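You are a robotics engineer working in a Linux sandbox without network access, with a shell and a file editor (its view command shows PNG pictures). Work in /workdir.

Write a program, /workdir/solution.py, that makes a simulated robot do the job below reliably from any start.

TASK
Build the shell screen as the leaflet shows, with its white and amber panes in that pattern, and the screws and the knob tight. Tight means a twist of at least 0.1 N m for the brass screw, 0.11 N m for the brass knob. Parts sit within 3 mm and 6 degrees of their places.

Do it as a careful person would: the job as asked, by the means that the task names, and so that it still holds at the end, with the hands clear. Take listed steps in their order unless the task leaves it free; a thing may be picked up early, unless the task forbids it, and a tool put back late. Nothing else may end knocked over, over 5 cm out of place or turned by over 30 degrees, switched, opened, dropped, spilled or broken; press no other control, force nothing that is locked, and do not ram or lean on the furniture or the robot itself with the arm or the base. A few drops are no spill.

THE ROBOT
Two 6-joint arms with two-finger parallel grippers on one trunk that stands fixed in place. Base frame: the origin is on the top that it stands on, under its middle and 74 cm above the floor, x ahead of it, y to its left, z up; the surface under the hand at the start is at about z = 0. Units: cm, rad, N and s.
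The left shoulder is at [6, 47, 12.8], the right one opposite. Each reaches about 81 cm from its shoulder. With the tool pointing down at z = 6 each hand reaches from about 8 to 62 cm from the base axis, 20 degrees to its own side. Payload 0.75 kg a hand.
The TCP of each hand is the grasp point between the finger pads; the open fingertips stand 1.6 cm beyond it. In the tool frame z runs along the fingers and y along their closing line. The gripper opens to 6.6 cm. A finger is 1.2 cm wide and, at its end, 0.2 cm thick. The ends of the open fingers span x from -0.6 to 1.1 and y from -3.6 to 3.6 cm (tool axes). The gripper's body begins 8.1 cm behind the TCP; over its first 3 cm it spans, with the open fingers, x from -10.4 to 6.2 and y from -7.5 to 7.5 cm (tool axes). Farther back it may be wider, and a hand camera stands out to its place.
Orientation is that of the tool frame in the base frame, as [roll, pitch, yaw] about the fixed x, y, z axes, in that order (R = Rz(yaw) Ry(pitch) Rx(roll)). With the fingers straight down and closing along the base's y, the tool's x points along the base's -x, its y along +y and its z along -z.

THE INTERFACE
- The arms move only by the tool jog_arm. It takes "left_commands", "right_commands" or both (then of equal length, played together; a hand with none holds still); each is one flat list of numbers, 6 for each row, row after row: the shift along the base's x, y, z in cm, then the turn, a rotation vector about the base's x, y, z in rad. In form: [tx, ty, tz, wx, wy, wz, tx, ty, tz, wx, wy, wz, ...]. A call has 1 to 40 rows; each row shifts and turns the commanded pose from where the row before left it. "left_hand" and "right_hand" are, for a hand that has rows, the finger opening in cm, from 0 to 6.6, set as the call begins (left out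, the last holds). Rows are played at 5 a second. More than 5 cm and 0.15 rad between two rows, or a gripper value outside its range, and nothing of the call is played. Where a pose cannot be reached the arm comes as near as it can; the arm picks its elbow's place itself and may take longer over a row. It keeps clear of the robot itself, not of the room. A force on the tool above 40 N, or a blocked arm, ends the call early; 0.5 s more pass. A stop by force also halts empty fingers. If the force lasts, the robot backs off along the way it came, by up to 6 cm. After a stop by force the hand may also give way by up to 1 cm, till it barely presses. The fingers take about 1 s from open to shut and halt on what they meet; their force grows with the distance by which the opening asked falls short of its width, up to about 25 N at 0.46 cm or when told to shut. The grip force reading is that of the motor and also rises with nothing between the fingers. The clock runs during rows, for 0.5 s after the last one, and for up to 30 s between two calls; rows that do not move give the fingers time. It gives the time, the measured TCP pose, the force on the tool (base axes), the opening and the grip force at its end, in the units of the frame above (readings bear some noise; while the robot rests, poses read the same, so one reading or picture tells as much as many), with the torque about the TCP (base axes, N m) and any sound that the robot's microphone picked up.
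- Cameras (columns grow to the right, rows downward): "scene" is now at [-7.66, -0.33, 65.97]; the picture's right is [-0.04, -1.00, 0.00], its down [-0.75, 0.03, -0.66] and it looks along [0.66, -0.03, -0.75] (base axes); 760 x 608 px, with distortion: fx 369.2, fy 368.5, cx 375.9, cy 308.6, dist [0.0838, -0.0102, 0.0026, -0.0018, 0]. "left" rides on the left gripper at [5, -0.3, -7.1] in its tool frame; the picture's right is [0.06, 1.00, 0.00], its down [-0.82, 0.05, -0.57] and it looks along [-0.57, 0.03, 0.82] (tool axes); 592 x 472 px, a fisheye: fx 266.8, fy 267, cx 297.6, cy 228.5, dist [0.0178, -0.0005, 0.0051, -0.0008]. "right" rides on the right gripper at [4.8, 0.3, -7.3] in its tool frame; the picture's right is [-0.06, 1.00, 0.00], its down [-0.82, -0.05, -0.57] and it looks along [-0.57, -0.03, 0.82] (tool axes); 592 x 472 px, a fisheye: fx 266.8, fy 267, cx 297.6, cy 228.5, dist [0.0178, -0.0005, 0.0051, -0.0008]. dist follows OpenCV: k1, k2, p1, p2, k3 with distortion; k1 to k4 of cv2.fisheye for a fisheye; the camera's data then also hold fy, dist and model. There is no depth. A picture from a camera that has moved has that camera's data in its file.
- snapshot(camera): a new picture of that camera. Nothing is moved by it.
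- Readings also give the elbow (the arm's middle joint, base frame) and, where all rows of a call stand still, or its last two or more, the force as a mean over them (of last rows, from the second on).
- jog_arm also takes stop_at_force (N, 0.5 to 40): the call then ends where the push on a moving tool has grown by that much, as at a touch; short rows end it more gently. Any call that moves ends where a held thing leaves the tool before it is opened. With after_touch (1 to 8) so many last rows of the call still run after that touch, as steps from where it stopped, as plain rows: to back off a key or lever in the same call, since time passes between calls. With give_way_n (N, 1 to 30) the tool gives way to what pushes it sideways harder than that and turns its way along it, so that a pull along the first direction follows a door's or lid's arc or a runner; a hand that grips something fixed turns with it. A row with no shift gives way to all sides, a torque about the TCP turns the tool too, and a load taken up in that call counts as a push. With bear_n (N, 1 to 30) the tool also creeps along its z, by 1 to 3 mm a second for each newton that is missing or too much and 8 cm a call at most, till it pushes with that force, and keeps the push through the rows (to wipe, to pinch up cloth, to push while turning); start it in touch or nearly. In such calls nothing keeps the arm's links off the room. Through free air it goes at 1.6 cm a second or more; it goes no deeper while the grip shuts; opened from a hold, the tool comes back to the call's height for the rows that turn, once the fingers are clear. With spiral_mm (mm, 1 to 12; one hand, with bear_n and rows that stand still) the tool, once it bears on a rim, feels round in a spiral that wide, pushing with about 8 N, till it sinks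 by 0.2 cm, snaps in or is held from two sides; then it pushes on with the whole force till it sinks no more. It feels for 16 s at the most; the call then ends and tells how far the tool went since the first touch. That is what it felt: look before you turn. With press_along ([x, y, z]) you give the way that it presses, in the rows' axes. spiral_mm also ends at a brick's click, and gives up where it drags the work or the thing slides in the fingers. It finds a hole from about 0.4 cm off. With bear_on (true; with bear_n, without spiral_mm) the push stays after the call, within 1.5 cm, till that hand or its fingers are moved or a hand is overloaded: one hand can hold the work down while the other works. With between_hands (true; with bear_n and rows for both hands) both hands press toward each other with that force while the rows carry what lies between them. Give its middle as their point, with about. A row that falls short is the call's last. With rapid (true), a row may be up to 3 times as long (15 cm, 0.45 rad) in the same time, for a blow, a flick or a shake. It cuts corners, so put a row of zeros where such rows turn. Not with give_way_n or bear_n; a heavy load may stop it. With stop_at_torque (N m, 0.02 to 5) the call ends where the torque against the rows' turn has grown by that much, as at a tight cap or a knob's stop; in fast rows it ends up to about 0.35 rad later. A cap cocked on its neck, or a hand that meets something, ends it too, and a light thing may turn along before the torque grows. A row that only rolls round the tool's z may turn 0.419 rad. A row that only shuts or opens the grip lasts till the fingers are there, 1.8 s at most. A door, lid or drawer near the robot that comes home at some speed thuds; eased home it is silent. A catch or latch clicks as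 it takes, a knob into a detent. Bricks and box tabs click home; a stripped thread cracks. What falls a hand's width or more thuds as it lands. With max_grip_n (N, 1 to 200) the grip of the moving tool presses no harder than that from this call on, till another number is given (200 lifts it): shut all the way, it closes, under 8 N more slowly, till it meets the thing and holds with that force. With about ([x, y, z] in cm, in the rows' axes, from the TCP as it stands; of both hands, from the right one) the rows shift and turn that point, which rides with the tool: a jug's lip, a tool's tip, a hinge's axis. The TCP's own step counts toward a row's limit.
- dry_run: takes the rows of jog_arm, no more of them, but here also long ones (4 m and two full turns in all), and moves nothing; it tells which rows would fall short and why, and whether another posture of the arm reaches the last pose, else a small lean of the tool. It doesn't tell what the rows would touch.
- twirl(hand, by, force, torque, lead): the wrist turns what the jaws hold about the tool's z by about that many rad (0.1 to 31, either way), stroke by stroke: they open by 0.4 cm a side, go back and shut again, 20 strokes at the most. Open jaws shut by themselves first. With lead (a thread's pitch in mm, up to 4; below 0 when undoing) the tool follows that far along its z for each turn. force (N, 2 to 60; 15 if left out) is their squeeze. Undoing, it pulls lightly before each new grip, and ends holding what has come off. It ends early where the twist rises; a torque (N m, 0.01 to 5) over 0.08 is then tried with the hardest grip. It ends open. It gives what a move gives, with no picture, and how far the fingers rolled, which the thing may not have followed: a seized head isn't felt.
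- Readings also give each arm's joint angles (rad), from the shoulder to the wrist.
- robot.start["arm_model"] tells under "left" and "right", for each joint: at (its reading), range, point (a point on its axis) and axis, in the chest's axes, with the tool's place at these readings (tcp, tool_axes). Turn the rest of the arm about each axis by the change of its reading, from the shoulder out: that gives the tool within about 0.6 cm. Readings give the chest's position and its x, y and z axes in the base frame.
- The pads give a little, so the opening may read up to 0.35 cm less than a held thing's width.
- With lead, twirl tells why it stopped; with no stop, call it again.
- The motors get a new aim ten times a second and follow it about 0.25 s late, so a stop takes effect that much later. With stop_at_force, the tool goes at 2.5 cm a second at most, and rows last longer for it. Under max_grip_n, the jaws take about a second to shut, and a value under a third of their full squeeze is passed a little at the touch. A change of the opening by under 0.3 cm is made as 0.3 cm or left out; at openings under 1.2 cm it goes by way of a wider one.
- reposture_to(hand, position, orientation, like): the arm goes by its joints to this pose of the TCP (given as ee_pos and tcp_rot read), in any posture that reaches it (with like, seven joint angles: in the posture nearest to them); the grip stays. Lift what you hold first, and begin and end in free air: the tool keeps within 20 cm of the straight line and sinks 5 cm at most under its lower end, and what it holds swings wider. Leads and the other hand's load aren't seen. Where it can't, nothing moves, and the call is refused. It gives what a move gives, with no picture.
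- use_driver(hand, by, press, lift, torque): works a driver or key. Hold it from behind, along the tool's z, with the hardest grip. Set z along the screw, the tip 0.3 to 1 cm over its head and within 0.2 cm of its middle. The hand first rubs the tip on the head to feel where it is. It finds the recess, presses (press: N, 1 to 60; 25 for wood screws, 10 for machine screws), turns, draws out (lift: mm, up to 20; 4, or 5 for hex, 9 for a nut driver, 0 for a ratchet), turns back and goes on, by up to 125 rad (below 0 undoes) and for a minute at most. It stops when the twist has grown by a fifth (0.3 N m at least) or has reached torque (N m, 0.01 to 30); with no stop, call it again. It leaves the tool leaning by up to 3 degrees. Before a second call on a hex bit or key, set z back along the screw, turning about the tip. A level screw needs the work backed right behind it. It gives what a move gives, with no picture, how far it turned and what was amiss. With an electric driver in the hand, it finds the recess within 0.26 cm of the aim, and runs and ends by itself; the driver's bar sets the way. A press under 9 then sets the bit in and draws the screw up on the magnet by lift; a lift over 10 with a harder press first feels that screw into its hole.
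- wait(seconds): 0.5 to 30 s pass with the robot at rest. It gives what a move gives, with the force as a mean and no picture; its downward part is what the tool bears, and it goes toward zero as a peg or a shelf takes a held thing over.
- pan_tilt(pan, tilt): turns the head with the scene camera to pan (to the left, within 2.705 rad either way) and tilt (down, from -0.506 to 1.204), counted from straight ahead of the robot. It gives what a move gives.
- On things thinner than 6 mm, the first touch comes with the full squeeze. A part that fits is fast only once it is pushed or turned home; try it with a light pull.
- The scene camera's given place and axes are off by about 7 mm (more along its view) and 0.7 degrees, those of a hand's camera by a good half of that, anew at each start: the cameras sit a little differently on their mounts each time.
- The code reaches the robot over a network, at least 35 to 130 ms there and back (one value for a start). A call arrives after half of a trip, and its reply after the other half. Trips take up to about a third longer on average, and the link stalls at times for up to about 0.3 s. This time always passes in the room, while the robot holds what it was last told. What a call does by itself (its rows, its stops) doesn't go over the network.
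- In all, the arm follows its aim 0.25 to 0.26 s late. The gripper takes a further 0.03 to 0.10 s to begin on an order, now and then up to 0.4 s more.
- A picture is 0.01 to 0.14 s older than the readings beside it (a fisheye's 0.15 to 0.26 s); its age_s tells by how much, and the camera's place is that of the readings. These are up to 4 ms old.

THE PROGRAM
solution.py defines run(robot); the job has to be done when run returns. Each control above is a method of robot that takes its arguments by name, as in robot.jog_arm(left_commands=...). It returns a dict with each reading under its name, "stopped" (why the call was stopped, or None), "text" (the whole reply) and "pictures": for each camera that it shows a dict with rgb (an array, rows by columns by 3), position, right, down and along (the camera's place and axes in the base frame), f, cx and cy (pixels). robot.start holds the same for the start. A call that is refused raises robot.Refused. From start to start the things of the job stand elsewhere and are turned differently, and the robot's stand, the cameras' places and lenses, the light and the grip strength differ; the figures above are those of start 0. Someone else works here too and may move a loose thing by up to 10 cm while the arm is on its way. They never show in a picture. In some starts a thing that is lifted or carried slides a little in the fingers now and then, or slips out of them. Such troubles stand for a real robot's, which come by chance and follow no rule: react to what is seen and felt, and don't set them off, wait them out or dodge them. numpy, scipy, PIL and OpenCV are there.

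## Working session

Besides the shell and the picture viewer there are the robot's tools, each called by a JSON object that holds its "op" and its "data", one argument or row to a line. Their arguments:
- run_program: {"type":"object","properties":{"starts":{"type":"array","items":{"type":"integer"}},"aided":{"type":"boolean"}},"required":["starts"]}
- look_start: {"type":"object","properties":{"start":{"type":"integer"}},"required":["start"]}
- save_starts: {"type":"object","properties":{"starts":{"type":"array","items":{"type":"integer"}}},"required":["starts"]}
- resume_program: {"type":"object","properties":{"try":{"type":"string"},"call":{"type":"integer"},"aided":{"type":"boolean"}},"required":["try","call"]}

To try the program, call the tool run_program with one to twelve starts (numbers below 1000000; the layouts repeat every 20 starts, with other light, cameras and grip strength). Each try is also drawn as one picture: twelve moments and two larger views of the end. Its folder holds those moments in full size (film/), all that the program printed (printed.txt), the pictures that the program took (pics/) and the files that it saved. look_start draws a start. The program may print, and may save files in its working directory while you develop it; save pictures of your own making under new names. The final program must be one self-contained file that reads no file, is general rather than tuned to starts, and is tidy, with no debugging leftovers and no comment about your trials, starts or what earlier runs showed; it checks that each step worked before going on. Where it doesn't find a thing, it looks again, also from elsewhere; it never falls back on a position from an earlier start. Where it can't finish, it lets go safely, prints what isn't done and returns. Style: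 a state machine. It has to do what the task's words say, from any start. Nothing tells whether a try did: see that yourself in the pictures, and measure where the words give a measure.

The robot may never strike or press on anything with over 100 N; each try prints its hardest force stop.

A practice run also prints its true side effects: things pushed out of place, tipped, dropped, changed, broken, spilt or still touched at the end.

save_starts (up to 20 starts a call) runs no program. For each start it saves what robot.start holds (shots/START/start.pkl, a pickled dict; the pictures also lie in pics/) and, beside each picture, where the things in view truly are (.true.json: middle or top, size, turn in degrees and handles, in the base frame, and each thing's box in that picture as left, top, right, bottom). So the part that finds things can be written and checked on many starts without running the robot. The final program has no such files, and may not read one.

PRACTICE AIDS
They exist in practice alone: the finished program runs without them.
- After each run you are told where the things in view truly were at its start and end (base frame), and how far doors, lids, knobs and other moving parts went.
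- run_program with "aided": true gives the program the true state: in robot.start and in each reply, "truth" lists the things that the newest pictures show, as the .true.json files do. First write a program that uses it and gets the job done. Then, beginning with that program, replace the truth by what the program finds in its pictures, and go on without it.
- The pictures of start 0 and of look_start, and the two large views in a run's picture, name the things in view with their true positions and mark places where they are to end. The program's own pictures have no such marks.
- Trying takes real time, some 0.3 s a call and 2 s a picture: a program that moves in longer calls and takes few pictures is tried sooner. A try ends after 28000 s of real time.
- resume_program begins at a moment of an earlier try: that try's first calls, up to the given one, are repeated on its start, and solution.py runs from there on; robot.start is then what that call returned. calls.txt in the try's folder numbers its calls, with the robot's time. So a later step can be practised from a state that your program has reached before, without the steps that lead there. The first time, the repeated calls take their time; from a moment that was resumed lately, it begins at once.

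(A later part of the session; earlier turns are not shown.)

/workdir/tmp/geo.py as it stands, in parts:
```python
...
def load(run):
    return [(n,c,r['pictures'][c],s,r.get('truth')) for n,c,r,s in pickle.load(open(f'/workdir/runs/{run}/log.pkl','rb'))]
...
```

```bash
cd /workdir; cat src/c_arm.py; cat src/dev.py; cat src/x1.py
```

```text
# ---------------------------------------------------------------------------------------------
# Arms
# ---------------------------------------------------------------------------------------------

JOINTS = [0, 1, 3, 4, 5, 6]
WIDE_OPEN = 6.6


class Kinematics:
    """An arm's chain of joints, from the model that the robot gives."""

    LEAST_ELBOW = 0.48

    def __init__(self, model, chest):
        self.rest = np.array(model["at"])[JOINTS]
        self.limits = np.array(model["range"])[JOINTS] + [0.08, -0.08]
        self.limits[2, 0] = self.LEAST_ELBOW
        self.points = np.array(model["point"])[JOINTS] + chest
        axes = np.array(model["axis"])[JOINTS]
        self.axes = axes / np.linalg.norm(axes, axis=1, keepdims=True)
        self.tool = pose(*np.add(model["tcp"], chest))
        self.tool[:3, :3] = Rotation.from_matrix(np.transpose(model["tool_axes"])).as_matrix()

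    def forward(self, joints):
        """The tool's pose, and the joints' twists in base axes as columns."""
        chain, twists = np.eye(4), []
        turns = Rotation.from_rotvec(self.axes * (joints - self.rest)[:, None]).as_matrix()
        for point, axis, turn in zip(self.points, self.axes, turns):
            link = np.eye(4)
            link[:3, :3], link[:3, 3] = turn, point - turn @ point
            twists.append(np.r_[carry(chain, point), chain[:3, :3] @ axis])
            chain = chain @ link
        points, axes = np.hsplit(np.array(twists), 2)
        return chain @ self.tool, np.c_[np.cross(points, axes), axes].T

    def solve(self, goal, seed):
        """The joint angles near a seed that come closest to a pose."""
        joints, weights = np.array(seed, float), np.array([1, 1, 1, 20, 20, 20])
        for _ in range(40):
            tool, twists = self.forward(joints)
            miss = gap(goal, tool) * weights
            if np.abs(miss).max() < 1e-3:
                break
            jacobian = adjoint(pose(*-tool[:3, 3])) @ twists * weights[:, None]
            step = np.linalg.solve(jacobian.T @ jacobian + 0.05 * np.eye(6), jacobian.T @ miss)
            joints += step * min(1, 0.3 / np.abs(step).max())
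        return joints

    def allows(self, goal, joints):
        within = np.all((joints > self.limits[:, 0]) & (joints < self.limits[:, 1]))
        return within and np.abs(gap(goal, self.forward(joints)[0])).max() < 0.02


def glide(start, goal, step):
    """Poses on the straight way to a goal, at most a step apart, with a soft start and end."""
    turns = [untwist(end @ DOWNWARD)[3:] for end in (start, goal)]
    rows = max(np.linalg.norm(goal[:3, 3] - start[:3, 3]) / step, np.linalg.norm(turns[1] - turns[0]) / 0.13)
    count = int(np.ceil(1.25 * rows + 0.01))
    speeds = np.minimum(np.minimum(np.arange(1, count + 1), np.arange(count, 0, -1)), 1 + count / 5)
    ends = [np.r_[end[:3, 3], turn] for end, turn in zip((start, goal), turns)]
    return [twist(ends[0] + share * (ends[1] - ends[0])) @ DOWNWARD for share in np.cumsum(speeds) / speeds.sum()]


class Arm:
    """Moves one arm to true poses. It allows for the joints' offsets and leads each joint by its friction."""

    FRICTION = np.array([3.7, 18, 11, 3, 7, 5]) * 1e-3
    SLACK = np.array([0.6, 1.5, 1.5, 1, 1, 3]) * 1e-3

    def __init__(self, robot, side):
        start = robot.start
        self.robot, self.side = robot, side
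        self.sign = 1 if side == "left" else -1
        self.chain = Kinematics(start["arm_model"][side], start["chest position"])
        self._read(start)
        self.aim = self.chain.forward(self.joints)[0]
        self.given_mount = inverse(self.aim) @ camera_pose(start["pictures"][side])
        self.mount = self.given_mount
        self.offsets = np.zeros(6)
        self.friction = self.FRICTION.copy()
        self.doubt = spread(*0.5 * self.FRICTION, *0.3 * self.FRICTION)

    def _read(self, reply):
        read = pose(*reply[f"{self.side}_ee_pos"])
        read[:3, :3] = Rotation.from_euler("xyz", reply[f"{self.side}_tcp_rot"]).as_matrix()
        self.joints = self.chain.solve(read, np.array(reply[f"{self.side}_joint angles"])[JOINTS])
        self.width = reply[f"{self.side}_gripper_width"]

    @property
    def tool(self):
        """Where the tool truly is."""
        return self.chain.forward(self.joints + self.offsets)[0]

    def reaches(self, goal):
        return self.chain.allows(goal, self.chain.solve(goal, self.chain.rest))

    def _jog(self, rows, width=None, **options):
        if width is not None:
            options[f"{self.side}_hand"] = float(width)
        reply = self.robot.jog_arm(**{f"{self.side}_commands": np.ravel(rows).tolist()}, **options)
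        self._read(reply)
        return reply

    def _lose_aim(self):
        """After the robot has moved the arm by itself, only the readings tell where it is aimed."""
        self.aim = self.chain.forward(self.joints)[0]
        self.doubt[:6, :6] += spread(*self.friction)

    def _learn_friction(self, ways, travel):
        """A Kalman step on the aim's error and the friction, from how far the moved joints trail."""
        aimed = self.chain.solve(self.aim, self.joints)
        self.doubt += spread(*self.FRICTION * (0.03 + 0.3 * travel), *self.FRICTION * (0.02 + 0.1 * travel))
        went = ways != 0
        seen = np.c_[np.eye(6), np.diag(ways)][went]
        gain = self.doubt @ seen.T @ np.linalg.inv(seen @ self.doubt @ seen.T + spread(*0.25 * self.FRICTION[went]))
        change = gain @ (aimed - self.joints - ways * self.friction)[went]
        self.doubt -= gain @ seen @ self.doubt
        self.friction = np.clip(self.friction + change[6:], 0.3 * self.FRICTION, 2 * self.FRICTION)
        self.aim = self.chain.forward(aimed - change[:6])[0]

    def follow(self, path, width=None, touching=False):
        """Plays true poses, one a row. Touching says that something may hold the tool back."""
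        start, joints, goal = self.joints, self.joints, self.joints + self.offsets
        lead = np.clip(self.chain.solve(self.aim, joints) - joints, -self.friction, self.friction)
        aim, ways, rows = self.aim, np.zeros(6), []
        for target in path:
            goal = self.chain.solve(target, goal)
            to_go = goal - self.offsets - joints
            moving = np.abs(to_go) > self.SLACK
            ways = np.where(moving, np.sign(to_go), ways)
            joints, lead = joints + to_go * moving, np.where(moving, ways * self.friction, lead)
            before, aim = aim, self.chain.forward(joints + lead)[0]
            row = gap(aim, before)
            parts = int(max(np.linalg.norm(row[:3]) / 4.8, np.linalg.norm(row[3:]) / 0.145)) + 1
            rows += [row / parts] * parts
        if np.abs(gap(path[-1], self.chain.forward(goal)[0])).max() > 0.05:
            raise Trouble(f"the {self.side} arm cannot reach that far")
        rows += [np.zeros(6)] * (1 if width is None else max(1, 6 - len(rows)))
        for first in range(0, len(rows), 40):
            reply = self._jog(rows[first:first + 40], width)
            if reply["stopped"] or "out of reach" in reply["text"]:
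                self._lose_aim()
                raise Trouble(f"the {self.side} arm was stopped on its way")
        self.aim = aim
        if not touching:
            self._learn_friction(ways, min(1, np.abs(self.joints - start)[:3].max()))

    def move(self, *goals, step=3.0, **options):
        legs = zip((self.tool, *goals), goals)
        self.follow([target for start, goal in legs for target in glide(start, goal, step)], **options)

    def settle(self, goal, point=(0, 0, 0), sideways=0.08, upward=0.3):
        """Nudges the tool until a point of it is this near to its place in the goal."""
        for _ in range(5):
            miss = carry(goal, point) - carry(self.tool, point)
            turn = np.linalg.norm(gap(goal, self.tool)[3:])
            if np.hypot(*miss[:2]) < sideways and abs(miss[2]) < upward and turn < 0.02:
                return
            self.move(goal, step=0.6)

    def grip(self, width, **options):
        self._jog(np.zeros((7, 6)), width, **options)

    def snapshot(self):
        picture = self.robot.snapshot(camera=self.side)["pictures"][self.side]
        self.joints = self.chain.solve(camera_pose(picture) @ inverse(self.given_mount), self.joints)
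        return View(picture, self.tool @ self.mount)

    def look(self):
        """A view from the hand, without its own fingers."""
        view = self.snapshot()
        for hull in FINGER_HULLS:
            for side in (1, -1):
                view.hide(carry(self.tool, (hull + [0, self.width / 2, 0]) * [1, side, 1]))
        return view

    def fit_fingers(self, covariance):
        """Corrects the camera's place on the hand by the fingers' outline. Gives the fit of the tool."""
        view, tool = self.snapshot(), self.tool
        corners = [(FINGER_OUTLINE + [0, self.width / 2, 0]) * [1, side, 1] for side in (1, -1)]
        strewn = [(a + share * (b - a), side * (b - a) / np.linalg.norm(b - a))
                  for side, finger in zip((1, -1), corners)
                  for a, b, count in zip(finger, finger[1:], (14, 20, 10, 50))
                  for share in np.linspace(0.06, 0.94, count)]
        points, tangents = map(np.array, zip(*strewn))
        edges = Outline(points, tangents, view.across(tool, points, tangents)[1],
                        np.tile([FINGER, NOTHING], (len(points), 1)), np.zeros((len(points), 2)),
                        np.ones(len(points), bool))
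        rough = align_colours(view, list(silhouettes(view, edges, [FINGER])), tool, covariance)
        found = align_edges(view, edges, rough, tool, covariance)
        if found.score > 0.6:
            self.mount = inverse(found.pose) @ view.camera
        return found


class Calibration:
    """A Kalman filter over the arms' joint offsets, the three cameras' mounts and the frame's pose."""

    BLOCKS = {"left": 0, "right": 12, "scene": 24, "frame": 30}
    JOINT_ERRORS = np.array([0.025, 0.015, 0.02, 0.05, 0.04, 0.03])

    def __init__(self, robot, arms):
        self.robot, self.arms = robot, arms
        self.head = camera_pose(robot.start["pictures"]["scene"])
        self.frame = np.eye(4)
        arm_doubt = spread(*self.JOINT_ERRORS, *np.zeros(6))
        self.doubt = block_diag(arm_doubt, arm_doubt, spread(0.5, 0.5, 0.8, 0.012, 0.012, 0.012), np.zeros((6, 6)))

    def _block(self, name, skip=0):
        return slice(self.BLOCKS[name] + skip, self.BLOCKS[name] + skip + 6)

    def _reset(self, block, covariance):
        self.doubt[block, :] = self.doubt[:, block] = 0
        self.doubt[block, block] = covariance

    def set_mount(self, arm, covariance):
        """Takes over the doubt that the fit of an arm's fingers has left."""
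        to_camera = adjoint(inverse(arm.mount))
        self._reset(self._block(arm.side, 6), to_camera @ covariance @ to_camera.T)

    def set_frame(self, place, shift, turn):
        """The frame stands flat on the table, within about this shift and turn of a place."""
        self.frame = pose(*place[:2, 3], 0, heading(place))
        self._reset(self._block("frame"), spread(shift, shift, 0.02, 0.001, 0.001, turn))

    def overview(self):
        return View(self.robot.snapshot(camera="scene")["pictures"]["scene"], self.head)

    def sight_frame(self, view, shape, arm=None, least_score=0.6):
        """Fits the frame in a view of the head or of an arm. A good fit corrects everything."""
        effects = np.zeros((6, len(self.doubt)))
        if arm is None:
            effects[:, self._block("scene")] = adjoint(view.camera)
        else:
            joints = self._block(arm.side)
            self.doubt[joints, joints] += spread(*0.025 * self.JOINT_ERRORS)
            effects[:, joints] = arm.chain.forward(arm.joints + arm.offsets)[1]
            effects[:, self._block(arm.side, 6)] = adjoint(view.camera)
        effects = -adjoint(inverse(self.frame)) @ effects
        effects[:, self._block("frame")] = np.eye(6)
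        prior = effects @ self.doubt @ effects.T + spread(0.01, 0.01, 0.01, 0.0005, 0.0005, 0.0005)
        found = fit(view, shape, self.frame, prior)
        if found.score < least_score:
            return False
        gain = self.doubt @ effects.T @ np.linalg.inv(prior)
        change = gain @ untwist(inverse(self.frame) @ found.pose)
        self.doubt -= gain @ (prior - found.covariance) @ gain.T
        for each in self.arms.values():
            each.offsets = each.offsets + change[self._block(each.side)]
            each.mount = each.mount @ twist(change[self._block(each.side, 6)])
        self.head = self.head @ twist(change[self._block("scene")])
        self.frame = self.frame @ twist(change[self._block("frame")])
        view.camera = self.head if arm is None else arm.tool @ arm.mount
        return True




# ============================ DEV ONLY ============================
import pickle as _pk, time as _time, traceback as _tb, base64 as _b64, zlib as _zl
np.set_printoptions(precision=2, suppress=True, linewidth=200)
_LOG = []; _TRUTH = {}; _N = [0]; _FITS = []; _T0 = _time.time()
def P(m):
    e = Rotation.from_matrix(m[:3, :3]).as_euler('xyz', degrees=True)
    return f"({m[0,3]:.2f},{m[1,3]:.2f},{m[2,3]:.2f}|{e[0]:.1f},{e[1]:.1f},{e[2]:.1f})"
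def H(m): return P(m @ DOWNWARD)
def D(d): return f"[{d[0]:.2f} {d[1]:.2f} {d[2]:.2f}|{np.degrees(d[3]):.1f} {np.degrees(d[4]):.1f} {np.degrees(d[5]):.1f}]"
class _Spy:
    def __init__(s, robot): s._r = robot; s.start = robot.start; s.Refused = robot.Refused; s.last = robot.start
    def __getattr__(s, name):
        f = getattr(s._r, name)
        def call(**kw):
            r = f(**kw); _N[0] += 1
            if name != 'snapshot' and name != 'dry_run':
                s.last = r
                extra = [l for l in r['text'].split('\n') if not l.startswith(('left', 'right', 'time_s', 'chest', 'head pan'))]
                if extra or r['stopped']: print('   #%d' % _N[0], name, 'STOP' if r['stopped'] else '', r['stopped'] or '', ' / '.join(extra)[:700])
            if r.get('truth'): _TRUTH['t'] = r['truth']
            return r
        return call
_fit0, _align0, _view0, _follow0 = fit, align_edges, View.__init__, Arm.follow
def _vinit(s, picture, camera):
    _view0(s, picture, camera); s.n = _N[0]; s.picture = picture; s.marks = []; _FITS.append(s)
View.__init__ = _vinit
def align_edges(view, edges, place, guess, covariance):
    f = _align0(view, edges, place, guess, covariance)
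    view.marks.append((view.project(carry(guess, edges.points)), view.project(carry(f.pose, edges.points)), f.score))
    return f
def fit(view, shape, guess, covariance, others=()):
    f = _fit0(view, shape, guess, covariance, others)
    name = next((k for k, v in globals().items() if v is shape.pieces), None) or getattr(shape, 'name', len(shape.pieces))
    if view.fisheye or _VERB: print(f'   #{view.n} fit {name} score {f.score:.2f} at {P(f.pose)} moved {D(untwist(inverse(guess) @ f.pose))} sd {D(np.sqrt(np.diag(f.covariance)))}')
    _LOG.append(dict(n=view.n, camera=view.camera.copy(), hidden=np.packbits(view.hidden), name=name, shape=(shape.pieces, getattr(shape, 'cover', ())), guess=guess, cov=covariance, others=[(s.pieces, getattr(s, 'cover', ()), p) for s, p in others], pose=f.pose, score=f.score))
    return f
_shape0 = Shape.__init__
def _sinit(s, pieces, cover=()): _shape0(s, pieces, cover); s.cover = cover
Shape.__init__ = _sinit
_VERB = 0
def _follow(s, path, **kw):
    try: _follow0(s, path, **kw)
    finally:
        r = s.robot.last
        print(f"   #{_N[0]} {s.side} -> {H(path[-1])} err {D(gap(s.tool, path[-1]))} F {r[s.side + '_ft_force']} w {s.width} {'T' if kw.get('touching') else ''}")
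Arm.follow = _follow
def _dump():
    pics = {}
    for v in _FITS:
        pics[v.n] = dict(v.picture, rgb=cv2.imencode('.png', v.picture['rgb'])[1], marks=v.marks, camera=v.camera)
    _pk.dump((pics, _LOG), open('fits.pkl', 'wb'))
    print('calls', _N[0], 'real', round(_time.time() - _T0))
def run(robot):
    robot = _Spy(robot)
    try:
        arms = {s: Arm(robot, s) for s in ('left', 'right')}
        cal = Calibration(robot, arms); fr = Shape(FRAME)
        v = View(robot.start['pictures']['scene'], cal.head)
        c = search(v, Footprint(24.5, 9.2, 2.9, WOOD), 0, (10, 50, -20, 20), 1)[0]
        cal.set_frame(c, .5, .04); print(cal.sight_frame(v, fr), P(cal.frame))
        for a in arms.values():
            y = a.sign
            a.move(hand(10, 22 * y, 23), hand(10, 22 * y, 6, 0, -.4))
            cov = spread(.35, .35, .35, .008, .008, .008)
            for w in (6.6, 2):
                a.grip(w); f = a.fit_fingers(cov); cov = f.covariance
                print('fingers', w, f.score, P(a.mount), D(np.sqrt(np.diag(cov))))
            cal.set_mount(a, cov)
            a.move(hand(12, 22 * y, 24), width=6.6)
            c = cal.frame[:2, 3]
            toward = np.arctan2(c[1] - 47 * y, c[0] - 6)
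            for turn, dist, tilt, z in ((0.5, 18, .45, 22), (0, 10, .1, 24), (-.5, 16, .3, 28)):
                yaw = toward + turn * y
                g = hand(*(c - dist * direction(yaw)), z, yaw, tilt)
                print('reach', a.reaches(g))
                a.move(g); print(cal.sight_frame(a.look(), fr, a), P(cal.frame), a.offsets * 1e3, P(a.mount))
            rng = np.random.default_rng(0)
            for k in range(5):
                g = hand(20 + rng.normal() * 3, y * 6 + rng.normal(), 21, rng.normal() * .1)
                a.move(raised(g, 2), g); a.settle(g, (0, 0, 5)); print('friction', a.friction * 1e3)
                if k > 2: print(cal.sight_frame(a.look(), fr, a), P(cal.frame), a.offsets * 1e3)
            if a.side == 'left':
                for yaw in (0, -1.5, -2.5):
                    for z in (15, 22):
                        g = hand(20, 0, z, yaw); rows = np.r_[gap(g, a.aim), np.tile([-1, 0, 0, 0, 0, 0], 18)]
                        r = robot.dry_run(left_commands=rows.tolist()); print(yaw, z, r['text'][:600])
            a.move(hand(24, 30 * y, 26))
        print(cal.sight_frame(cal.overview(), fr), P(cal.frame), np.sqrt(np.diag(cal.doubt)) * 1e3)
    except Exception: _tb.print_exc(file=__import__('sys').stdout)
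    _dump()
```

```bash
cd /workdir; ls runs runs/006_start0 shots/0 shots/0/pics tmp; cat runs/006_start0/printed.txt | cut -c1-220 | head -150
```

```text
runs:
002_start0
003_start0
004_start0
005_start0
006_start0
006_start3

runs/006_start0:
calls.txt
film
film.png
fits.pkl
pics
printed.txt
solution.py

shots/0:
pics
start.pkl

shots/0/pics:
000_left.json
000_left.png
000_left.true.json
000_right.json
000_right.png
000_right.true.json
000_scene.json
000_scene.png
000_scene.true.json

tmp:
a.png
after.png
at.png
b.png
b_near.png
b_top.png
col.py
col2.py
drag1.png
drag2.png
drag3.png
e_in.png
e_top.png
f_diag.png
f_low.png
f_mort.png
f_side.png
f_side_hi.png
fing.pkl
fing.py
fing2.py
geo.py
grip.png
grip_front.png
grip_side.png
grip_side_shut.png
head.py
j0.png
j1.png
j10.png
j11.png
j12.png
j13.png
j2.png
j3.png
j4.png
j5.png
j6.png
j7.png
j8.png
j9.png
kcal.pkl
kcal.py
kcal2.py
kin0.py
l_diag.png
l_top.png
m0.png
m12.png
m16.png
m4.png
m8.png
mframe.pkl
mframe.py
mframe2.pkl
mframe2.py
mframe3.pkl
mframe3.py
mleft.py
mont.py
mtray.py
open0.8.png
open0.png
open1.6.png
open2.5.png
open4.png
open6.6.png
p_mouth.png
p_top.png
pane.png
pane_edge.png
pane_face.png
post.png
post2.png
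post_at.png
post_grip.png
post_lift.png
post_pre.png
pre.png
r_end.png
r_side.png
r_top.png
s0.png
s_top.png
scene.png
st.py
tenon_a.png
tenon_b.png
tenon_c.png
tenon_d.png
vis0.py
x.png
z.py
True (35.17,2.34,-0.00|-0.0,-0.0,-3.9)
   #1 left -> (10.00,22.00,6.00|0.0,22.9,0.0) err [-0.26 0.35 0.51|0.2 -0.3 0.3] F [0.3, -1.4, 4.8] w 6.59 
fingers 6.6 0.9892662213520801 (4.18,0.09,-7.40|-34.9,0.4,86.2) [0.01 0.01 0.02|0.2 0.2 0.1]
fingers 2 0.9585871540327021 (4.18,0.09,-7.41|-34.9,0.4,86.2) [0.00 0.00 0.01|0.1 0.1 0.1]
   #6 left -> (12.00,22.00,24.00|0.0,-0.0,0.0) err [0.07 0.19 0.70|-0.5 -0.5 0.1] F [1.3, 1.5, -6.7] w 6.57 
reach True
   #7 left -> (19.31,10.85,22.00|0.0,-25.8,-28.2) err [-0.24 -0.31 -0.77|1.1 0.6 -1.2] F [-2.9, 8.2, -4.6] w 6.57 
   #8 fit FRAME score 0.91 at (33.19,3.75,-1.12|-0.5,3.4,-1.5) moved [-2.07 1.27 -1.12|-0.6 3.4 2.4] sd [0.02 0.01 0.03|0.1 0.1 0.1]
True (35.02,2.68,-0.00|-0.0,-0.0,-3.8) [  3.94  12.09  -5.6  -55.75 -20.63 -23.84] (4.18,0.09,-7.41|-34.9,0.4,86.2)
reach True
   #9 left -> (29.70,10.71,24.00|0.0,-5.7,-56.8) err [0.23 -0.09 -0.66|0.3 1.2 0.3] F [-8.0, 10.5, -7.0] w 6.57 
   #10 fit FRAME score 0.91 at (35.28,2.96,-0.08|-0.1,-0.1,-3.6) moved [0.24 0.30 -0.08|-0.1 -0.1 0.2] sd [0.01 0.01 0.02|0.1 0.1 0.1]
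True (34.69,3.12,0.00|0.0,0.0,-3.3) [ 13.71   3.02   2.56 -54.81 -13.44  -9.17] (4.20,0.08,-7.40|-35.1,0.4,86.2)
reach True
   #11 left -> (33.92,18.29,28.00|-0.0,-17.2,-85.5) err [0.20 -0.19 -0.26|0.0 1.5 0.1] F [7.8, -5.9, 3.5] w 6.57 
   #12 fit FRAME score 0.90 at (34.67,3.11,-0.02|0.0,0.1,-3.2) moved [-0.02 -0.01 -0.02|-0.0 0.1 0.1] sd [0.02 0.02 0.03|0.1 0.1 0.1]
True (34.70,3.10,0.00|0.0,0.0,-3.3) [ 13.24   3.73   1.08 -54.6  -13.24 -11.27] (4.19,0.08,-7.40|-35.0,0.4,86.2)
   #13 left -> (20.38,5.87,21.00|0.0,-0.0,3.7) err [0.02 0.05 -0.19|1.7 -0.6 0.1] F [4.6, -13.6, 4.9] w 6.57 
   #14 left -> (20.38,5.87,21.00|0.0,-0.0,3.7) err [-0.14 -0.07 -0.20|1.0 -0.3 -0.0] F [4.8, -14.0, 3.9] w 6.57 
   #15 left -> (20.38,5.87,21.00|0.0,-0.0,3.7) err [-0.02 -0.10 -0.05|0.3 -0.4 0.0] F [4.7, -15.0, 5.0] w 6.57 
   #16 left -> (20.38,5.87,21.00|0.0,-0.0,3.7) err [-0.01 -0.08 -0.07|0.3 -0.4 -0.0] F [5.0, -13.3, 5.4] w 6.57 
friction [ 3.87 20.94 12.89  4.68  9.31  4.13]
   #17 left -> (20.31,5.46,21.00|-0.0,-0.0,2.1) err [-0.03 0.09 0.17|-0.2 -0.0 -0.0] F [4.4, -11.0, 5.3] w 6.57 
   #18 left -> (20.31,5.46,21.00|-0.0,-0.0,2.1) err [0.12 -0.35 -0.16|-0.3 -0.1 -0.0] F [-4.0, 12.6, -5.7] w 6.57 
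   #19 left -> (20.31,5.46,21.00|-0.0,-0.0,2.1) err [-0.06 0.17 -0.19|0.6 0.3 -0.1] F [5.2, -13.1, 3.3] w 6.57 
   #20 left -> (20.31,5.46,21.00|-0.0,-0.0,2.1) err [0.14 -0.11 0.38|-0.3 -0.5 -0.0] F [-1.4, 3.6, -5.2] w 6.57 
   #21 left -> (20.31,5.46,21.00|-0.0,-0.0,2.1) err [0.06 -0.08 0.12|-0.2 -0.2 -0.0] F [4.2, -12.5, 5.5] w 6.57 
   #22 left -> (20.31,5.46,21.00|-0.0,-0.0,2.1) err [-0.11 0.18 0.11|0.5 0.3 -0.0] F [0.5, -3.6, -1.3] w 6.57 
friction [ 3.87 18.34  8.25  3.06  6.08  4.09]
   #23 left -> (23.91,6.95,21.00|0.0,-0.0,-4.0) err [0.24 0.02 0.04|-0.1 -0.0 0.0] F [4.9, -12.0, 5.6] w 6.57 
   #24 left -> (23.91,6.95,21.00|0.0,-0.0,-4.0) err [0.06 -0.02 -0.03|0.0 0.1 0.0] F [5.3, -10.2, 3.0] w 6.57 
friction [ 3.65 18.64  8.7   3.07  6.16  3.94]
   #25 left -> (16.20,5.38,21.00|0.0,-0.0,0.2) err [-0.04 -0.02 -0.04|-0.1 -0.2 -0.2] F [3.5, -14.7, 5.2] w 6.57 
friction [ 3.33 18.55  8.5   2.67  5.83  4.03]
   #26 fit FRAME score 0.87 at (34.73,3.11,0.01|-0.0,0.0,-3.4) moved [0.03 0.01 0.01|-0.0 -0.0 -0.1] sd [0.02 0.01 0.03|0.1 0.1 0.0]
True (34.74,3.12,0.00|-0.0,0.0,-3.3) [ 12.98   3.83   1.13 -54.51 -13.44 -10.57]
   #27 left -> (13.02,5.78,21.00|0.0,-0.0,-7.1) err [-0.06 -0.07 0.22|-0.1 -0.0 0.0] F [3.8, -14.1, 5.9] w 6.57 
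   #28 left -> (13.02,5.78,21.00|0.0,-0.0,-7.1) err [-0.06 -0.10 0.18|-0.2 -0.1 -0.1] F [2.2, -13.3, 4.8] w 6.57 
   #29 left -> (13.02,5.78,21.00|0.0,-0.0,-7.1) err [-0.07 -0.03 0.01|-0.1 -0.0 -0.3] F [2.5, -13.6, 5.0] w 6.57 
friction [ 3.7  18.61  9.31  2.72  6.27  4.31]
   #30 fit FRAME score 0.90 at (34.77,3.13,0.01|-0.0,0.1,-3.3) moved [0.02 0.01 0.01|-0.0 0.0 -0.0] sd [0.02 0.01 0.03|0.1 0.1 0.0]
True (34.76,3.12,0.00|-0.0,0.1,-3.3) [ 13.32   4.51   0.54 -54.51 -13.34  -9.98]
0 15 left hand would fall short: row 18, 19 (row 18: the arm would meet the robot's body; short by 0.5 cm and 0.0 rad; no clear posture reaches the last pose from here; it does with the tool turned by [-0.192, 0.192, 0.0
0 22 every row is in reach
-1.5 15 left hand would fall short: row 17, 18, 19 (row 17: the arm would meet the robot's body; short by 0.7 cm and 0.0 rad; no clear posture reaches the last pose from here)
-1.5 22 left hand would fall short: row 19 (row 19: the arm would meet the robot's body; short by 0.5 cm and 0.0 rad; no clear posture reaches the last pose from here; it does with the tool turned by [-0.017, 0.262, 0.0]
-2.5 15 every row is in reach
-2.5 22 every row is in reach
   #37 left -> (24.00,30.00,26.00|-0.0,-0.0,-0.0) err [-0.01 -0.01 0.56|-0.6 0.2 -0.1] F [5.7, -6.2, 3.8] w 6.57 
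   #38 right -> (10.00,-22.00,6.00|0.0,22.9,0.0) err [-0.17 -0.59 0.18|-0.2 -0.3 -0.4] F [0.2, 0.7, 3.8] w 6.59 
fingers 6.6 0.9913565421358068 (4.85,0.72,-6.97|-35.5,0.1,93.7) [0.01 0.01 0.02|0.2 0.2 0.1]
fingers 2 0.9931660153447314 (4.85,0.71,-6.99|-35.5,0.2,93.7) [0.01 0.00 0.01|0.1 0.1 0.1]
   #43 right -> (12.00,-22.00,24.00|0.0,-0.0,0.0) err [-0.01 0.22 0.61|0.3 -0.4 -0.1] F [0.0, -0.9, -5.6] w 6.59 
reach True
   #44 right -> (19.41,-6.29,22.00|0.0,-25.8,31.5) err [0.09 0.21 -0.98|-1.6 0.6 0.5] F [-1.4, -9.3, -3.3] w 6.59 
   #45 fit FRAME score 0.90 at (35.35,2.86,0.42|-0.5,-2.3,-3.4) moved [0.61 -0.23 0.42|-0.5 -2.3 -0.1] sd [0.03 0.02 0.03|0.1 0.1 0.1]
True (34.55,2.99,0.00|-0.0,0.0,-3.5) [-20.1   -4.83  -5.05  47.43  -1.98 -23.72] (4.85,0.70,-6.99|-35.4,0.2,93.7)
reach True
   #46 right -> (29.78,-5.55,24.00|0.0,-5.7,60.2) err [0.10 0.27 -0.54|-0.3 1.3 -0.1] F [-7.7, -12.8, -6.8] w 6.59 
   #47 fit FRAME score 0.93 at (34.67,3.11,0.20|0.4,-0.2,-3.4) moved [0.12 0.13 0.20|0.4 -0.2 0.1] sd [0.01 0.01 0.02|0.1 0.1 0.1]
True (34.52,3.00,0.00|-0.0,0.0,-3.6) [-16.15   0.75  -9.98  43.58   4.66 -14.81] (4.85,0.68,-6.99|-35.4,0.3,93.6)
reach True
   #48 right -> (34.42,-12.88,28.00|0.0,-17.2,88.8) err [0.33 0.19 -0.20|-0.1 1.4 0.2] F [8.7, 9.2, 4.5] w 6.59 
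   #49 fit FRAME score 0.91 at (34.60,3.05,0.09|0.2,-0.1,-3.6) moved [0.07 0.06 0.08|0.2 -0.1 0.0] sd [0.02 0.02 0.03|0.1 0.1 0.1]
True (34.47,2.94,0.00|-0.0,0.0,-3.7) [-13.97  -1.09  -6.8   41.4    5.48 -10.16] (4.85,0.67,-6.99|-35.4,0.4,93.5)
   #50 right -> (20.38,-6.13,21.00|0.0,-0.0,3.7) err [-0.22 -0.07 -0.09|-1.6 -0.7 0.3] F [5.1, 14.3, 4.2] w 6.59 
   #51 right -> (20.38,-6.13,21.00|0.0,-0.0,3.7) err [-0.27 -0.00 -0.04|-0.5 -0.6 0.2] F [4.1, 13.8, 5.1] w 6.59 
   #52 right -> (20.38,-6.13,21.00|0.0,-0.0,3.7) err [-0.06 -0.08 -0.14|-0.4 -0.1 0.2] F [3.6, 13.6, 4.8] w 6.59 
   #53 right -> (20.38,-6.13,21.00|0.0,-0.0,3.7) err [0.06 0.26 0.64|0.7 -0.5 0.2] F [1.5, 4.4, -2.0] w 6.59 
   #54 right -> (20.38,-6.13,21.00|0.0,-0.0,3.7) err [-0.05 -0.07 0.01|-0.2 -0.2 0.1] F [4.4, 12.1, 4.3] w 6.59 
   #55 right -> (20.38,-6.13,21.00|0.0,-0.0,3.7) err [-0.05 -0.08 0.01|-0.2 -0.2 0.1] F [3.5, 9.6, 0.7] w 6.59 
friction [ 4.1  23.08  8.98  4.79  8.76  2.77]
   #56 right -> (20.31,-6.54,21.00|-0.0,-0.0,2.1) err [0.02 0.01 -0.02|-0.1 -0.1 0.0] F [4.3, 13.4, 3.8] w 6.59 
friction [ 4.15 23.24  9.16  4.91  8.85  2.73]
   #57 right -> (23.91,-5.05,21.00|0.0,-0.0,-4.0) err [-0.04 -0.07 0.34|0.3 -0.2 -0.2] F [4.3, 11.9, 4.3] w 6.59 
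   #58 right -> (23.91,-5.05,21.00|0.0,-0.0,-4.0) err [0.07 0.01 -0.60|-0.5 -0.0 -0.2] F [0.0, -1.1, 2.9] w 6.59 
   #59 right -> (23.91,-5.05,21.00|0.0,-0.0,-4.0) err [-0.01 -0.20 -0.24|-0.8 -0.0 -0.2] F [1.0, 0.2, -5.8] w 6.59 
   #60 right -> (23.91,-5.05,21.00|0.0,-0.0,-4.0) err [-0.00 0.10 -0.03|0.1 -0.0 -0.2] F [0.3, 1.6, -4.2] w 6.59 
   #61 right -> (23.91,-5.05,21.00|0.0,-0.0,-4.0) err [-0.09 -0.09 -0.19|-0.5 0.1 -0.2] F [6.4, 14.1, 3.1] w 6.59 
   #62 right -> (23.91,-5.05,21.00|0.0,-0.0,-4.0) err [0.04 0.09 0.25|0.3 -0.2 -0.0] F [0.0, -1.4, -5.1] w 6.59 
friction [ 4.41 21.68  7.95  5.29  6.48  4.11]
   #63 right -> (16.20,-6.62,21.00|0.0,-0.0,0.2) err [-0.21 -0.01 0.07|-0.3 -0.0 0.2] F [3.9, 13.0, 3.5] w 6.59 
   #64 right -> (16.20,-6.62,21.00|0.0,-0.0,0.2) err [-0.04 -0.03 0.08|-0.1 -0.0 -0.1] F [1.3, 11.1, 2.7] w 6.59 
friction [ 3.28 21.78  8.55  5.33  7.37  3.75]
   #65 fit FRAME score 0.86 at (34.44,2.92,-0.02|-0.0,0.1,-3.7) moved [-0.02 -0.02 -0.03|-0.0 0.1 -0.0] sd [0.02 0.02 0.03|0.1 0.1 0.1]
True (34.47,2.93,0.00|-0.0,0.0,-3.7) [-13.77  -0.96  -7.19  40.73   5.63 -10.19]
   #66 right -> (13.02,-6.22,21.00|0.0,-0.0,-7.1) err [-0.03 0.08 0.09|-0.1 -0.2 0.2] F [1.6, 13.1, 4.1] w 6.59 
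friction [ 2.78 21.99  9.09  5.56  7.71  3.73]
   #67 fit FRAME score 0.85 at (34.46,2.93,-0.01|-0.0,0.0,-3.7) moved [-0.01 -0.00 -0.01|-0.0 0.0 -0.0] sd [0.03 0.02 0.03|0.1 0.1 0.1]
True (34.46,2.93,0.00|-0.0,0.0,-3.7) [-13.61  -1.03  -7.27  40.41   5.69  -9.99]
   #68 right -> (24.00,-30.00,26.00|-0.0,-0.0,-0.0) err [-0.11 0.00 0.72|0.8 0.2 -0.2] F [6.1, 7.0, 3.5] w 6.59 
True (34.47,2.93,0.00|-0.0,0.0,-3.7) [  2.02   2.43   3.48   1.27   2.18   2.91  11.94  10.44  12.76   1.09   1.22   0.87   2.06   2.56   3.77   1.37   2.58   3.19  13.03  10.85  12.99   1.2    1.3    0.96 156.89 172.71 
   2.13   2.29  74.17  66.64  19.44   0.87   0.81   1.69]
calls 69 real 78
```

View /workdir/start0/pics/000_scene.png

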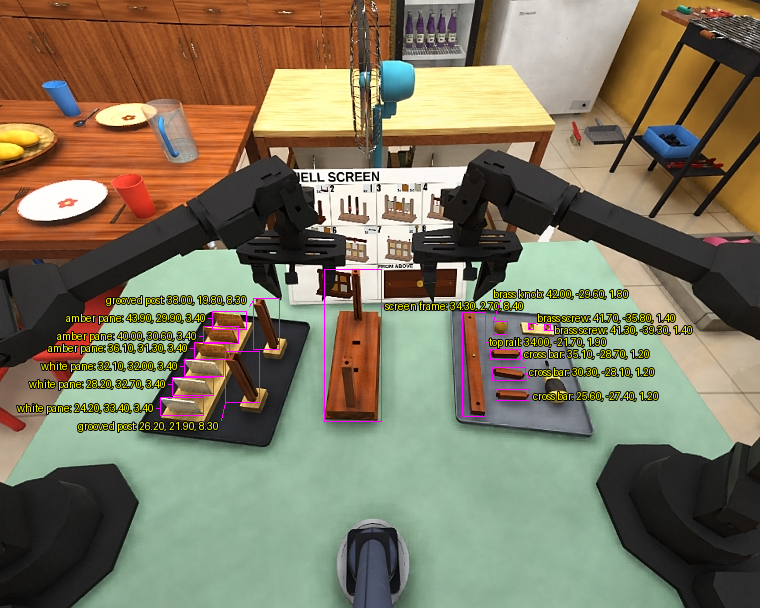

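```bash
cd /workdir; cat src/t_search.py; python3 - <<'E'
import json
for s in range(20):
    t=json.load(open(f'shots/{s}/pics/000_scene.true.json'))
    if s==0: print(json.dumps(t)[:2500])
E
cat runs/005_start0/printed.txt | tail -20 | cut -c1-300; cat tmp/mont.py
```

```text
import pickle,json,time,sys
exec(open('a_base.py').read()+open('b_vision.py').read())
np.set_printoptions(precision=2,suppress=True,linewidth=200)
slots=[pose(0,4*(i-2.5)) for i in range(6)]
K={'screen frame':(Footprint(24.5,9.2,2.9,WOOD),0,Shape(FRAME),(10,50,-20,20),1),
'top rail':(Footprint(24.1,2.5,1.7,WOOD),.4,Shape(RAIL),(10,52,-50,-8),1),
'cross bar':(Footprint(5.4,1.4,1.55,WOOD),.4,Shape(BAR),(10,52,-50,-8),3),
'brass knob':(Footprint(2.4,2.4,2.0,BRASS),.4,Shape(KNOB),(10,52,-50,-8),1),
'brass screw':(Footprint(6.6,2.8,.9,PINE),.4,Shape(BLOCK+both_ends(moved(SCREW,pose(1.745)))),(10,52,-50,-8),1),
'grooved post':(Footprint(3.7,4,1.9,PINE),.4,Shape(HOLDER+moved(POST,pose(z=.08))),(10,52,8,50),2),
'pane':(Footprint(7.85,23.2,1.5,PINE),.4,Shape(RACK,[p for s in slots for p in moved(pane(HOLE),s)]),(10,52,8,50),1)}
for n,(fp,z,sh,area,cnt) in K.items():
  if len(sys.argv)>1 and n not in sys.argv[1:]: continue
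  print(n); t0=time.time()
  for k in range(20):
    s=pickle.load(open(f'../shots/{k}/start.pkl','rb')); tr=json.load(open(f'../shots/{k}/pics/000_scene.true.json'))['things']
    p=s['pictures']['scene']; v=View(p,camera_pose(p))
    X=np.array([t['centre'][:2] for t in tr if n in t['name']])
    if n in('pane','brass screw'): X=X.mean(0,keepdims=True)
    o=[]
    for c in search(v,fp,z,area,cnt+2):
        f=fit(v,sh,c,spread(.4,.4,.3,.012,.012,.06 if fp.length<10 else .03))
        d=np.linalg.norm(X-f.pose[:2,3],axis=1).min(); o.append(f'{d:5.1f}/{f.score:.2f}')
    print(k,*o,end=' | ' if k%4<3 else '\n')
  print(time.time()-t0)
{"time_s": 0.0, "things": [{"name": "screen frame", "centre": [34.3, 2.7, 8.4], "size": [25.0, 10.0, 16.8], "yaw": -4.0, "tilt": 0, "foot_top_z": [0.0, 16.8], "box": [324, 269, 381, 421]}, {"name": "white pane", "centre": [24.2, 33.4, 3.4], "size": [6.0, 0.2, 6.0], "yaw": -100.0, "tilt": 0, "foot_top_z": [0.4, 6.4], "box": [160, 397, 203, 415]}, {"name": "amber pane", "centre": [36.1, 31.3, 3.4], "size": [6.0, 0.2, 6.0], "yaw": -100.0, "tilt": 0, "foot_top_z": [0.4, 6.4], "box": [194, 342, 229, 359]}, {"name": "white pane", "centre": [28.2, 32.7, 3.4], "size": [6.0, 0.2, 6.0], "yaw": -100.0, "tilt": 0, "foot_top_z": [0.4, 6.4], "box": [172, 377, 213, 395]}, {"name": "amber pane", "centre": [40.0, 30.6, 3.4], "size": [6.0, 0.2, 6.0], "yaw": -100.0, "tilt": 0, "foot_top_z": [0.4, 6.4], "box": [203, 326, 238, 343]}, {"name": "white pane", "centre": [32.1, 32.0, 3.4], "size": [6.0, 0.2, 6.0], "yaw": -100.0, "tilt": 0, "foot_top_z": [0.4, 6.4], "box": [184, 359, 223, 376]}, {"name": "amber pane", "centre": [43.9, 29.9, 3.4], "size": [6.0, 0.2, 6.0], "yaw": -100.0, "tilt": 0, "foot_top_z": [0.4, 6.4], "box": [212, 311, 246, 329]}, {"name": "grooved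 post", "centre": [26.2, 21.9, 8.3], "size": [1.5, 1.6, 15.7], "yaw": -100.0, "tilt": 0, "foot_top_z": [0.5, 16.2], "box": [225, 351, 259, 402]}, {"name": "grooved post", "centre": [38.0, 19.8, 8.3], "size": [1.5, 1.6, 15.7], "yaw": -100.0, "tilt": 0, "foot_top_z": [0.5, 16.2], "box": [253, 298, 279, 349]}, {"name": "cross bar", "centre": [35.1, -28.7, 1.2], "size": [6.0, 1.2, 1.6], "yaw": -94.0, "tilt": 0, "foot_top_z": [0.4, 2.0], "box": [490, 349, 520, 359]}, {"name": "cross bar", "centre": [30.3, -28.1, 1.2], "size": [6.0, 1.2, 1.6], "yaw": -103.0, "tilt": 0, "foot_top_z": [0.4, 2.0], "box": [492, 367, 525, 380]}, {"name": "cross bar", "centre": [25.6, -27.4, 1.2], "size": [6.0, 1.2, 1.6], "yaw": -96.0, "tilt": 0, "foot_top_z": [0.4, 2.0], "box": [495, 389, 529, 400]}, {"name": "top rail", "centre": [34.0, -21.7, 1.9], "size": [24.1, 2.5, 2.9], "yaw": -8.0, "tilt": 0, "foot_top_z": [0.4, 3.3], "box": [462, 312, 485, 416]}, {"name": "brass screw", "centre": [41.7, -35.8, 1.4], "size": [1.1, 1.1, 2.0], "yaw": -98.0, "tilt": 0, "foot_top_z": [0.4, 2.4], "box": [528, 323, 533, 329]}, {"name": "brass screw", "centre": [41.3, -39.3, 1.4], "size": [1.1, 1.1, 2.0], "yaw": -98.0, "tilt": 0, "foot_top_z": [0.4, 2.4], "box": [544, 324, 550, 330]}, {"name": "brass knob", "centre": [42.0, -29.6, 1.8], "size": [2.6, 2.6, 2.8], "
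left cmd [23.24  5.6  21.15] err [-0.25 -0.06 -0.88] [ 1.2  0.4 -0.3] None [6.3, -14.5, 4.7] 6.57 0.0
left cmd [25. 33. 25.] err [ 0.22 -0.2   0.34] [-0.8  0.  -0.1] None [4.4, -6.3, 4.0] 6.57 0.1
right cmd [21.32 -7.85 22.  ] err [ 0.2 -0.4  0.3] [-0.1  0.9  0.1] None [-1.8, -6.1, -0.1] 6.59 0.0
right cmd [ 20.7 -11.8  14. ] err [-0.03  0.08 -0.21] [-0.7  1.3  0.8] None [3.5, 8.6, -0.5] 6.59 0.0
right cmd [27.87 -4.84  6.  ] err [-0.42 -0.56  0.17] [0.2 1.  0.6] None [-5.8, -7.8, 0.0] 6.59 0.0
right cmd [ 32.86 -11.7   14.  ] err [-0.32 -0.25  0.29] [-0.6  1.6  0.2] None [-9.3, -5.9, -2.0] 6.59 0.0
right cmd [ 28.91 -11.08  20.  ] err [ 0.13 -0.16 -1.16] [-1.2  2.2  0. ] None [0.3, -1.2, -6.6] 6.59 0.1
right cmd [32.61 -0.53 19.5 ] err [-0.08 -0.31 -0.01] [-0.   1.1  0.1] None [-7.9, -15.4, -7.2] 6.59 0.1
right cmd [26.84  1.4  19.  ] err [ 0.13 -0.19  0.2 ] [ 0.3 -0.1  0.2] None [-8.0, -18.7, -6.7] 6.59 0.0
right cmd [22.57  0.05 20.  ] err [ 0.25  0.18 -1.5 ] [-1.9  1.6 -0.7] None [7.6, 18.3, 4.1] 6.59 0.0
right cmd [22.73  1.04  7.  ] err [ 0.39 -0.25  0.74] [ 0.8  0.9 -0.4] None [1.9, 2.1, 4.7] 6.59 0.0
right cmd [22.73  1.04 20.  ] err [ 0.04 -0.24 -1.97] [-2.3  1.7 -0.3] None [1.0, 3.4, -4.3] 6.59 0.1
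right cmd [ 30. -24.  18.] err [ 0.48  0.3  -0.33] [-0.4  1.9 -0.2] None [8.7, 8.9, 1.3] 6.59 0.1
right cmd [ 30. -30.   9.] err [-0.14 -0.03  0.  ] [-0.4  1.9  0.1] None [9.1, 6.5, 0.1] 6.59 0.0
right cmd [ 22. -24.  12.] err [-0.24 -0.52 -0.28] [-0.7  0.6  0.3] None [2.8, 0.9, -5.9] 6.59 0.1
right cmd [ 20. -20.   4.] err [-0.08 -0.2   0.96] [ 0.6 -0.7  0.1] None [-0.1, 1.9, 5.3] 6.59 0.1
right cmd [ 30. -28.  12.] err [-0.22 -0.48  0.42] [ 0.3 -0.5 -0.3] None [-8.1, -3.8, -1.5] 6.59 0.0
right cmd [ 28.  -28.    4.5] err [-0.01 -0.47 -0.01] [-0.4  0.6 -0.2] None [7.2, 5.9, -2.3] 6.59 0.1
right cmd [ 41. -34.   6.] err [-0.33 -0.19  0.33] [ 0.2 -0.3 -0.3] None [-10.8, -2.9, -0.2] 6.59 0.0
right cmd [ 25. -35.  25.] err [0.11 0.13 0.02] [ 0.1  0.7 -0. ] None [3.4, 1.1, -2.5] 6.59 0.1
import sys
from PIL import Image, ImageDraw
def mont(files,out='tmp/a.png',cols=3,crop=None,scale=1.0,rot=True):
    ims=[]
    for f in files:
        a=Image.open(f).convert('RGB') if isinstance(f,str) else Image.fromarray(f)
        if crop: a=a.crop(crop)
        if rot and not (isinstance(f,str) and 'scene' in f): a=a.rotate(180)
        if scale!=1: a=a.resize((int(a.width*scale),int(a.height*scale)),Image.LANCZOS)
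        if isinstance(f,str): ImageDraw.Draw(a).text((2,2),f.split('/')[-1],fill=(255,255,0))
        ims.append(a)
    w=max(i.width for i in ims);h=max(i.height for i in ims)
    W=Image.new('RGB',(w*min(cols,len(ims)),h*((len(ims)+cols-1)//cols)))
    for i,a in enumerate(ims): W.paste(a,((i%cols)*w,(i//cols)*h))
    W.save(out)
if __name__=='__main__':
    import argparse
    p=argparse.ArgumentParser();p.add_argument('f',nargs='+');p.add_argument('-c',type=int,default=3);p.add_argument('-s',type=float,default=1);p.add_argument('--crop');p.add_argument('-o',default='tmp/a.png');p.add_argument('--norot',action='store_true')
    a=p.parse_args()
    mont(a.f,a.o,a.c,tuple(map(int,a.crop.split(','))) if a.crop else None,a.s,not a.norot)
```

```bash
cd /workdir; python3 tmp/mont.py tmp/pane.png tmp/pane_edge.png tmp/pane_face.png tmp/post_pre.png tmp/post_lift.png tmp/r_top.png tmp/s_top.png tmp/b_top.png tmp/f_side_hi.png -c 3 -s 0.9; python3 - <<'E'
import json
for s in range(20):
    t=json.load(open(f'shots/{s}/pics/000_scene.true.json'))['things']
    print(s,' '.join(f"{x['name'].split()[-1][:5]}({x['centre'][0]:.0f},{x['centre'][1]:.0f},{x['yaw']:.0f})" for x in t if 'pane' not in x['name'] and 'bar' not in x['name'] and 'screw' not in x['name']))
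E
```

```text
0 frame(34,3,-4) post(26,22,-100) post(38,20,-100) rail(34,-22,-8) knob(42,-30,-98)
1 frame(34,2,-22) post(27,20,-95) post(39,19,-95) rail(35,-21,-8) knob(43,-29,-98)
2 frame(35,4,-155) post(26,24,-99) post(38,22,-99) rail(34,-15,-4) knob(42,-22,-94)
3 frame(33,-3,91) post(27,19,-87) post(39,20,-87) rail(33,-23,-4) knob(42,-30,-94)
4 frame(34,-1,93) post(28,20,-92) post(40,20,-92) rail(32,-26,4) knob(42,-32,-86)
5 frame(33,1,2) post(28,17,-87) post(40,17,-87) rail(34,-18,-3) knob(43,-25,-93)
6 frame(29,-2,-46) post(27,20,-90) post(39,20,-90) rail(33,-23,1) knob(42,-30,-89)
7 frame(41,-2,105) post(28,20,-91) post(40,20,-91) rail(33,-24,3) knob(42,-30,-87)
8 frame(38,-0,124) post(25,21,-94) post(37,20,-94) rail(33,-21,4) knob(42,-27,-86)
9 frame(37,-7,56) post(26,15,-90) post(38,15,-90) rail(33,-28,-2) knob(42,-35,-92)
10 frame(33,-3,178) post(26,20,-100) post(37,18,-100) rail(35,-22,-5) knob(43,-30,-95)
11 frame(36,2,-20) post(28,20,-92) post(40,20,-92) rail(34,-27,-3) knob(42,-34,-93)
12 frame(32,-3,61) post(29,19,-87) post(41,19,-87) rail(34,-25,-10) knob(41,-33,-100)
13 frame(30,-5,168) post(27,18,-87) post(39,19,-87) rail(32,-24,5) knob(42,-30,-85)
14 frame(36,2,-172) post(26,25,-92) post(38,25,-92) rail(34,-17,-8) knob(42,-25,-98)
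15 frame(31,-5,153) post(23,21,-102) post(35,18,-102) rail(34,-25,-2) knob(42,-33,-92)
16 frame(31,-2,47) post(28,19,-84) post(40,20,-84) rail(33,-21,-2) knob(42,-28,-92)
17 frame(34,-6,-176) post(26,20,-95) post(38,19,-95) rail(34,-23,-12) knob(42,-32,-102)
18 frame(30,-0,29) post(26,19,-90) post(38,19,-90) rail(34,-20,-11) knob(42,-28,-101)
19 frame(36,-7,-21) post(24,21,-100) post(36,19,-100) rail(34,-25,-5) knob(42,-33,-95)
```

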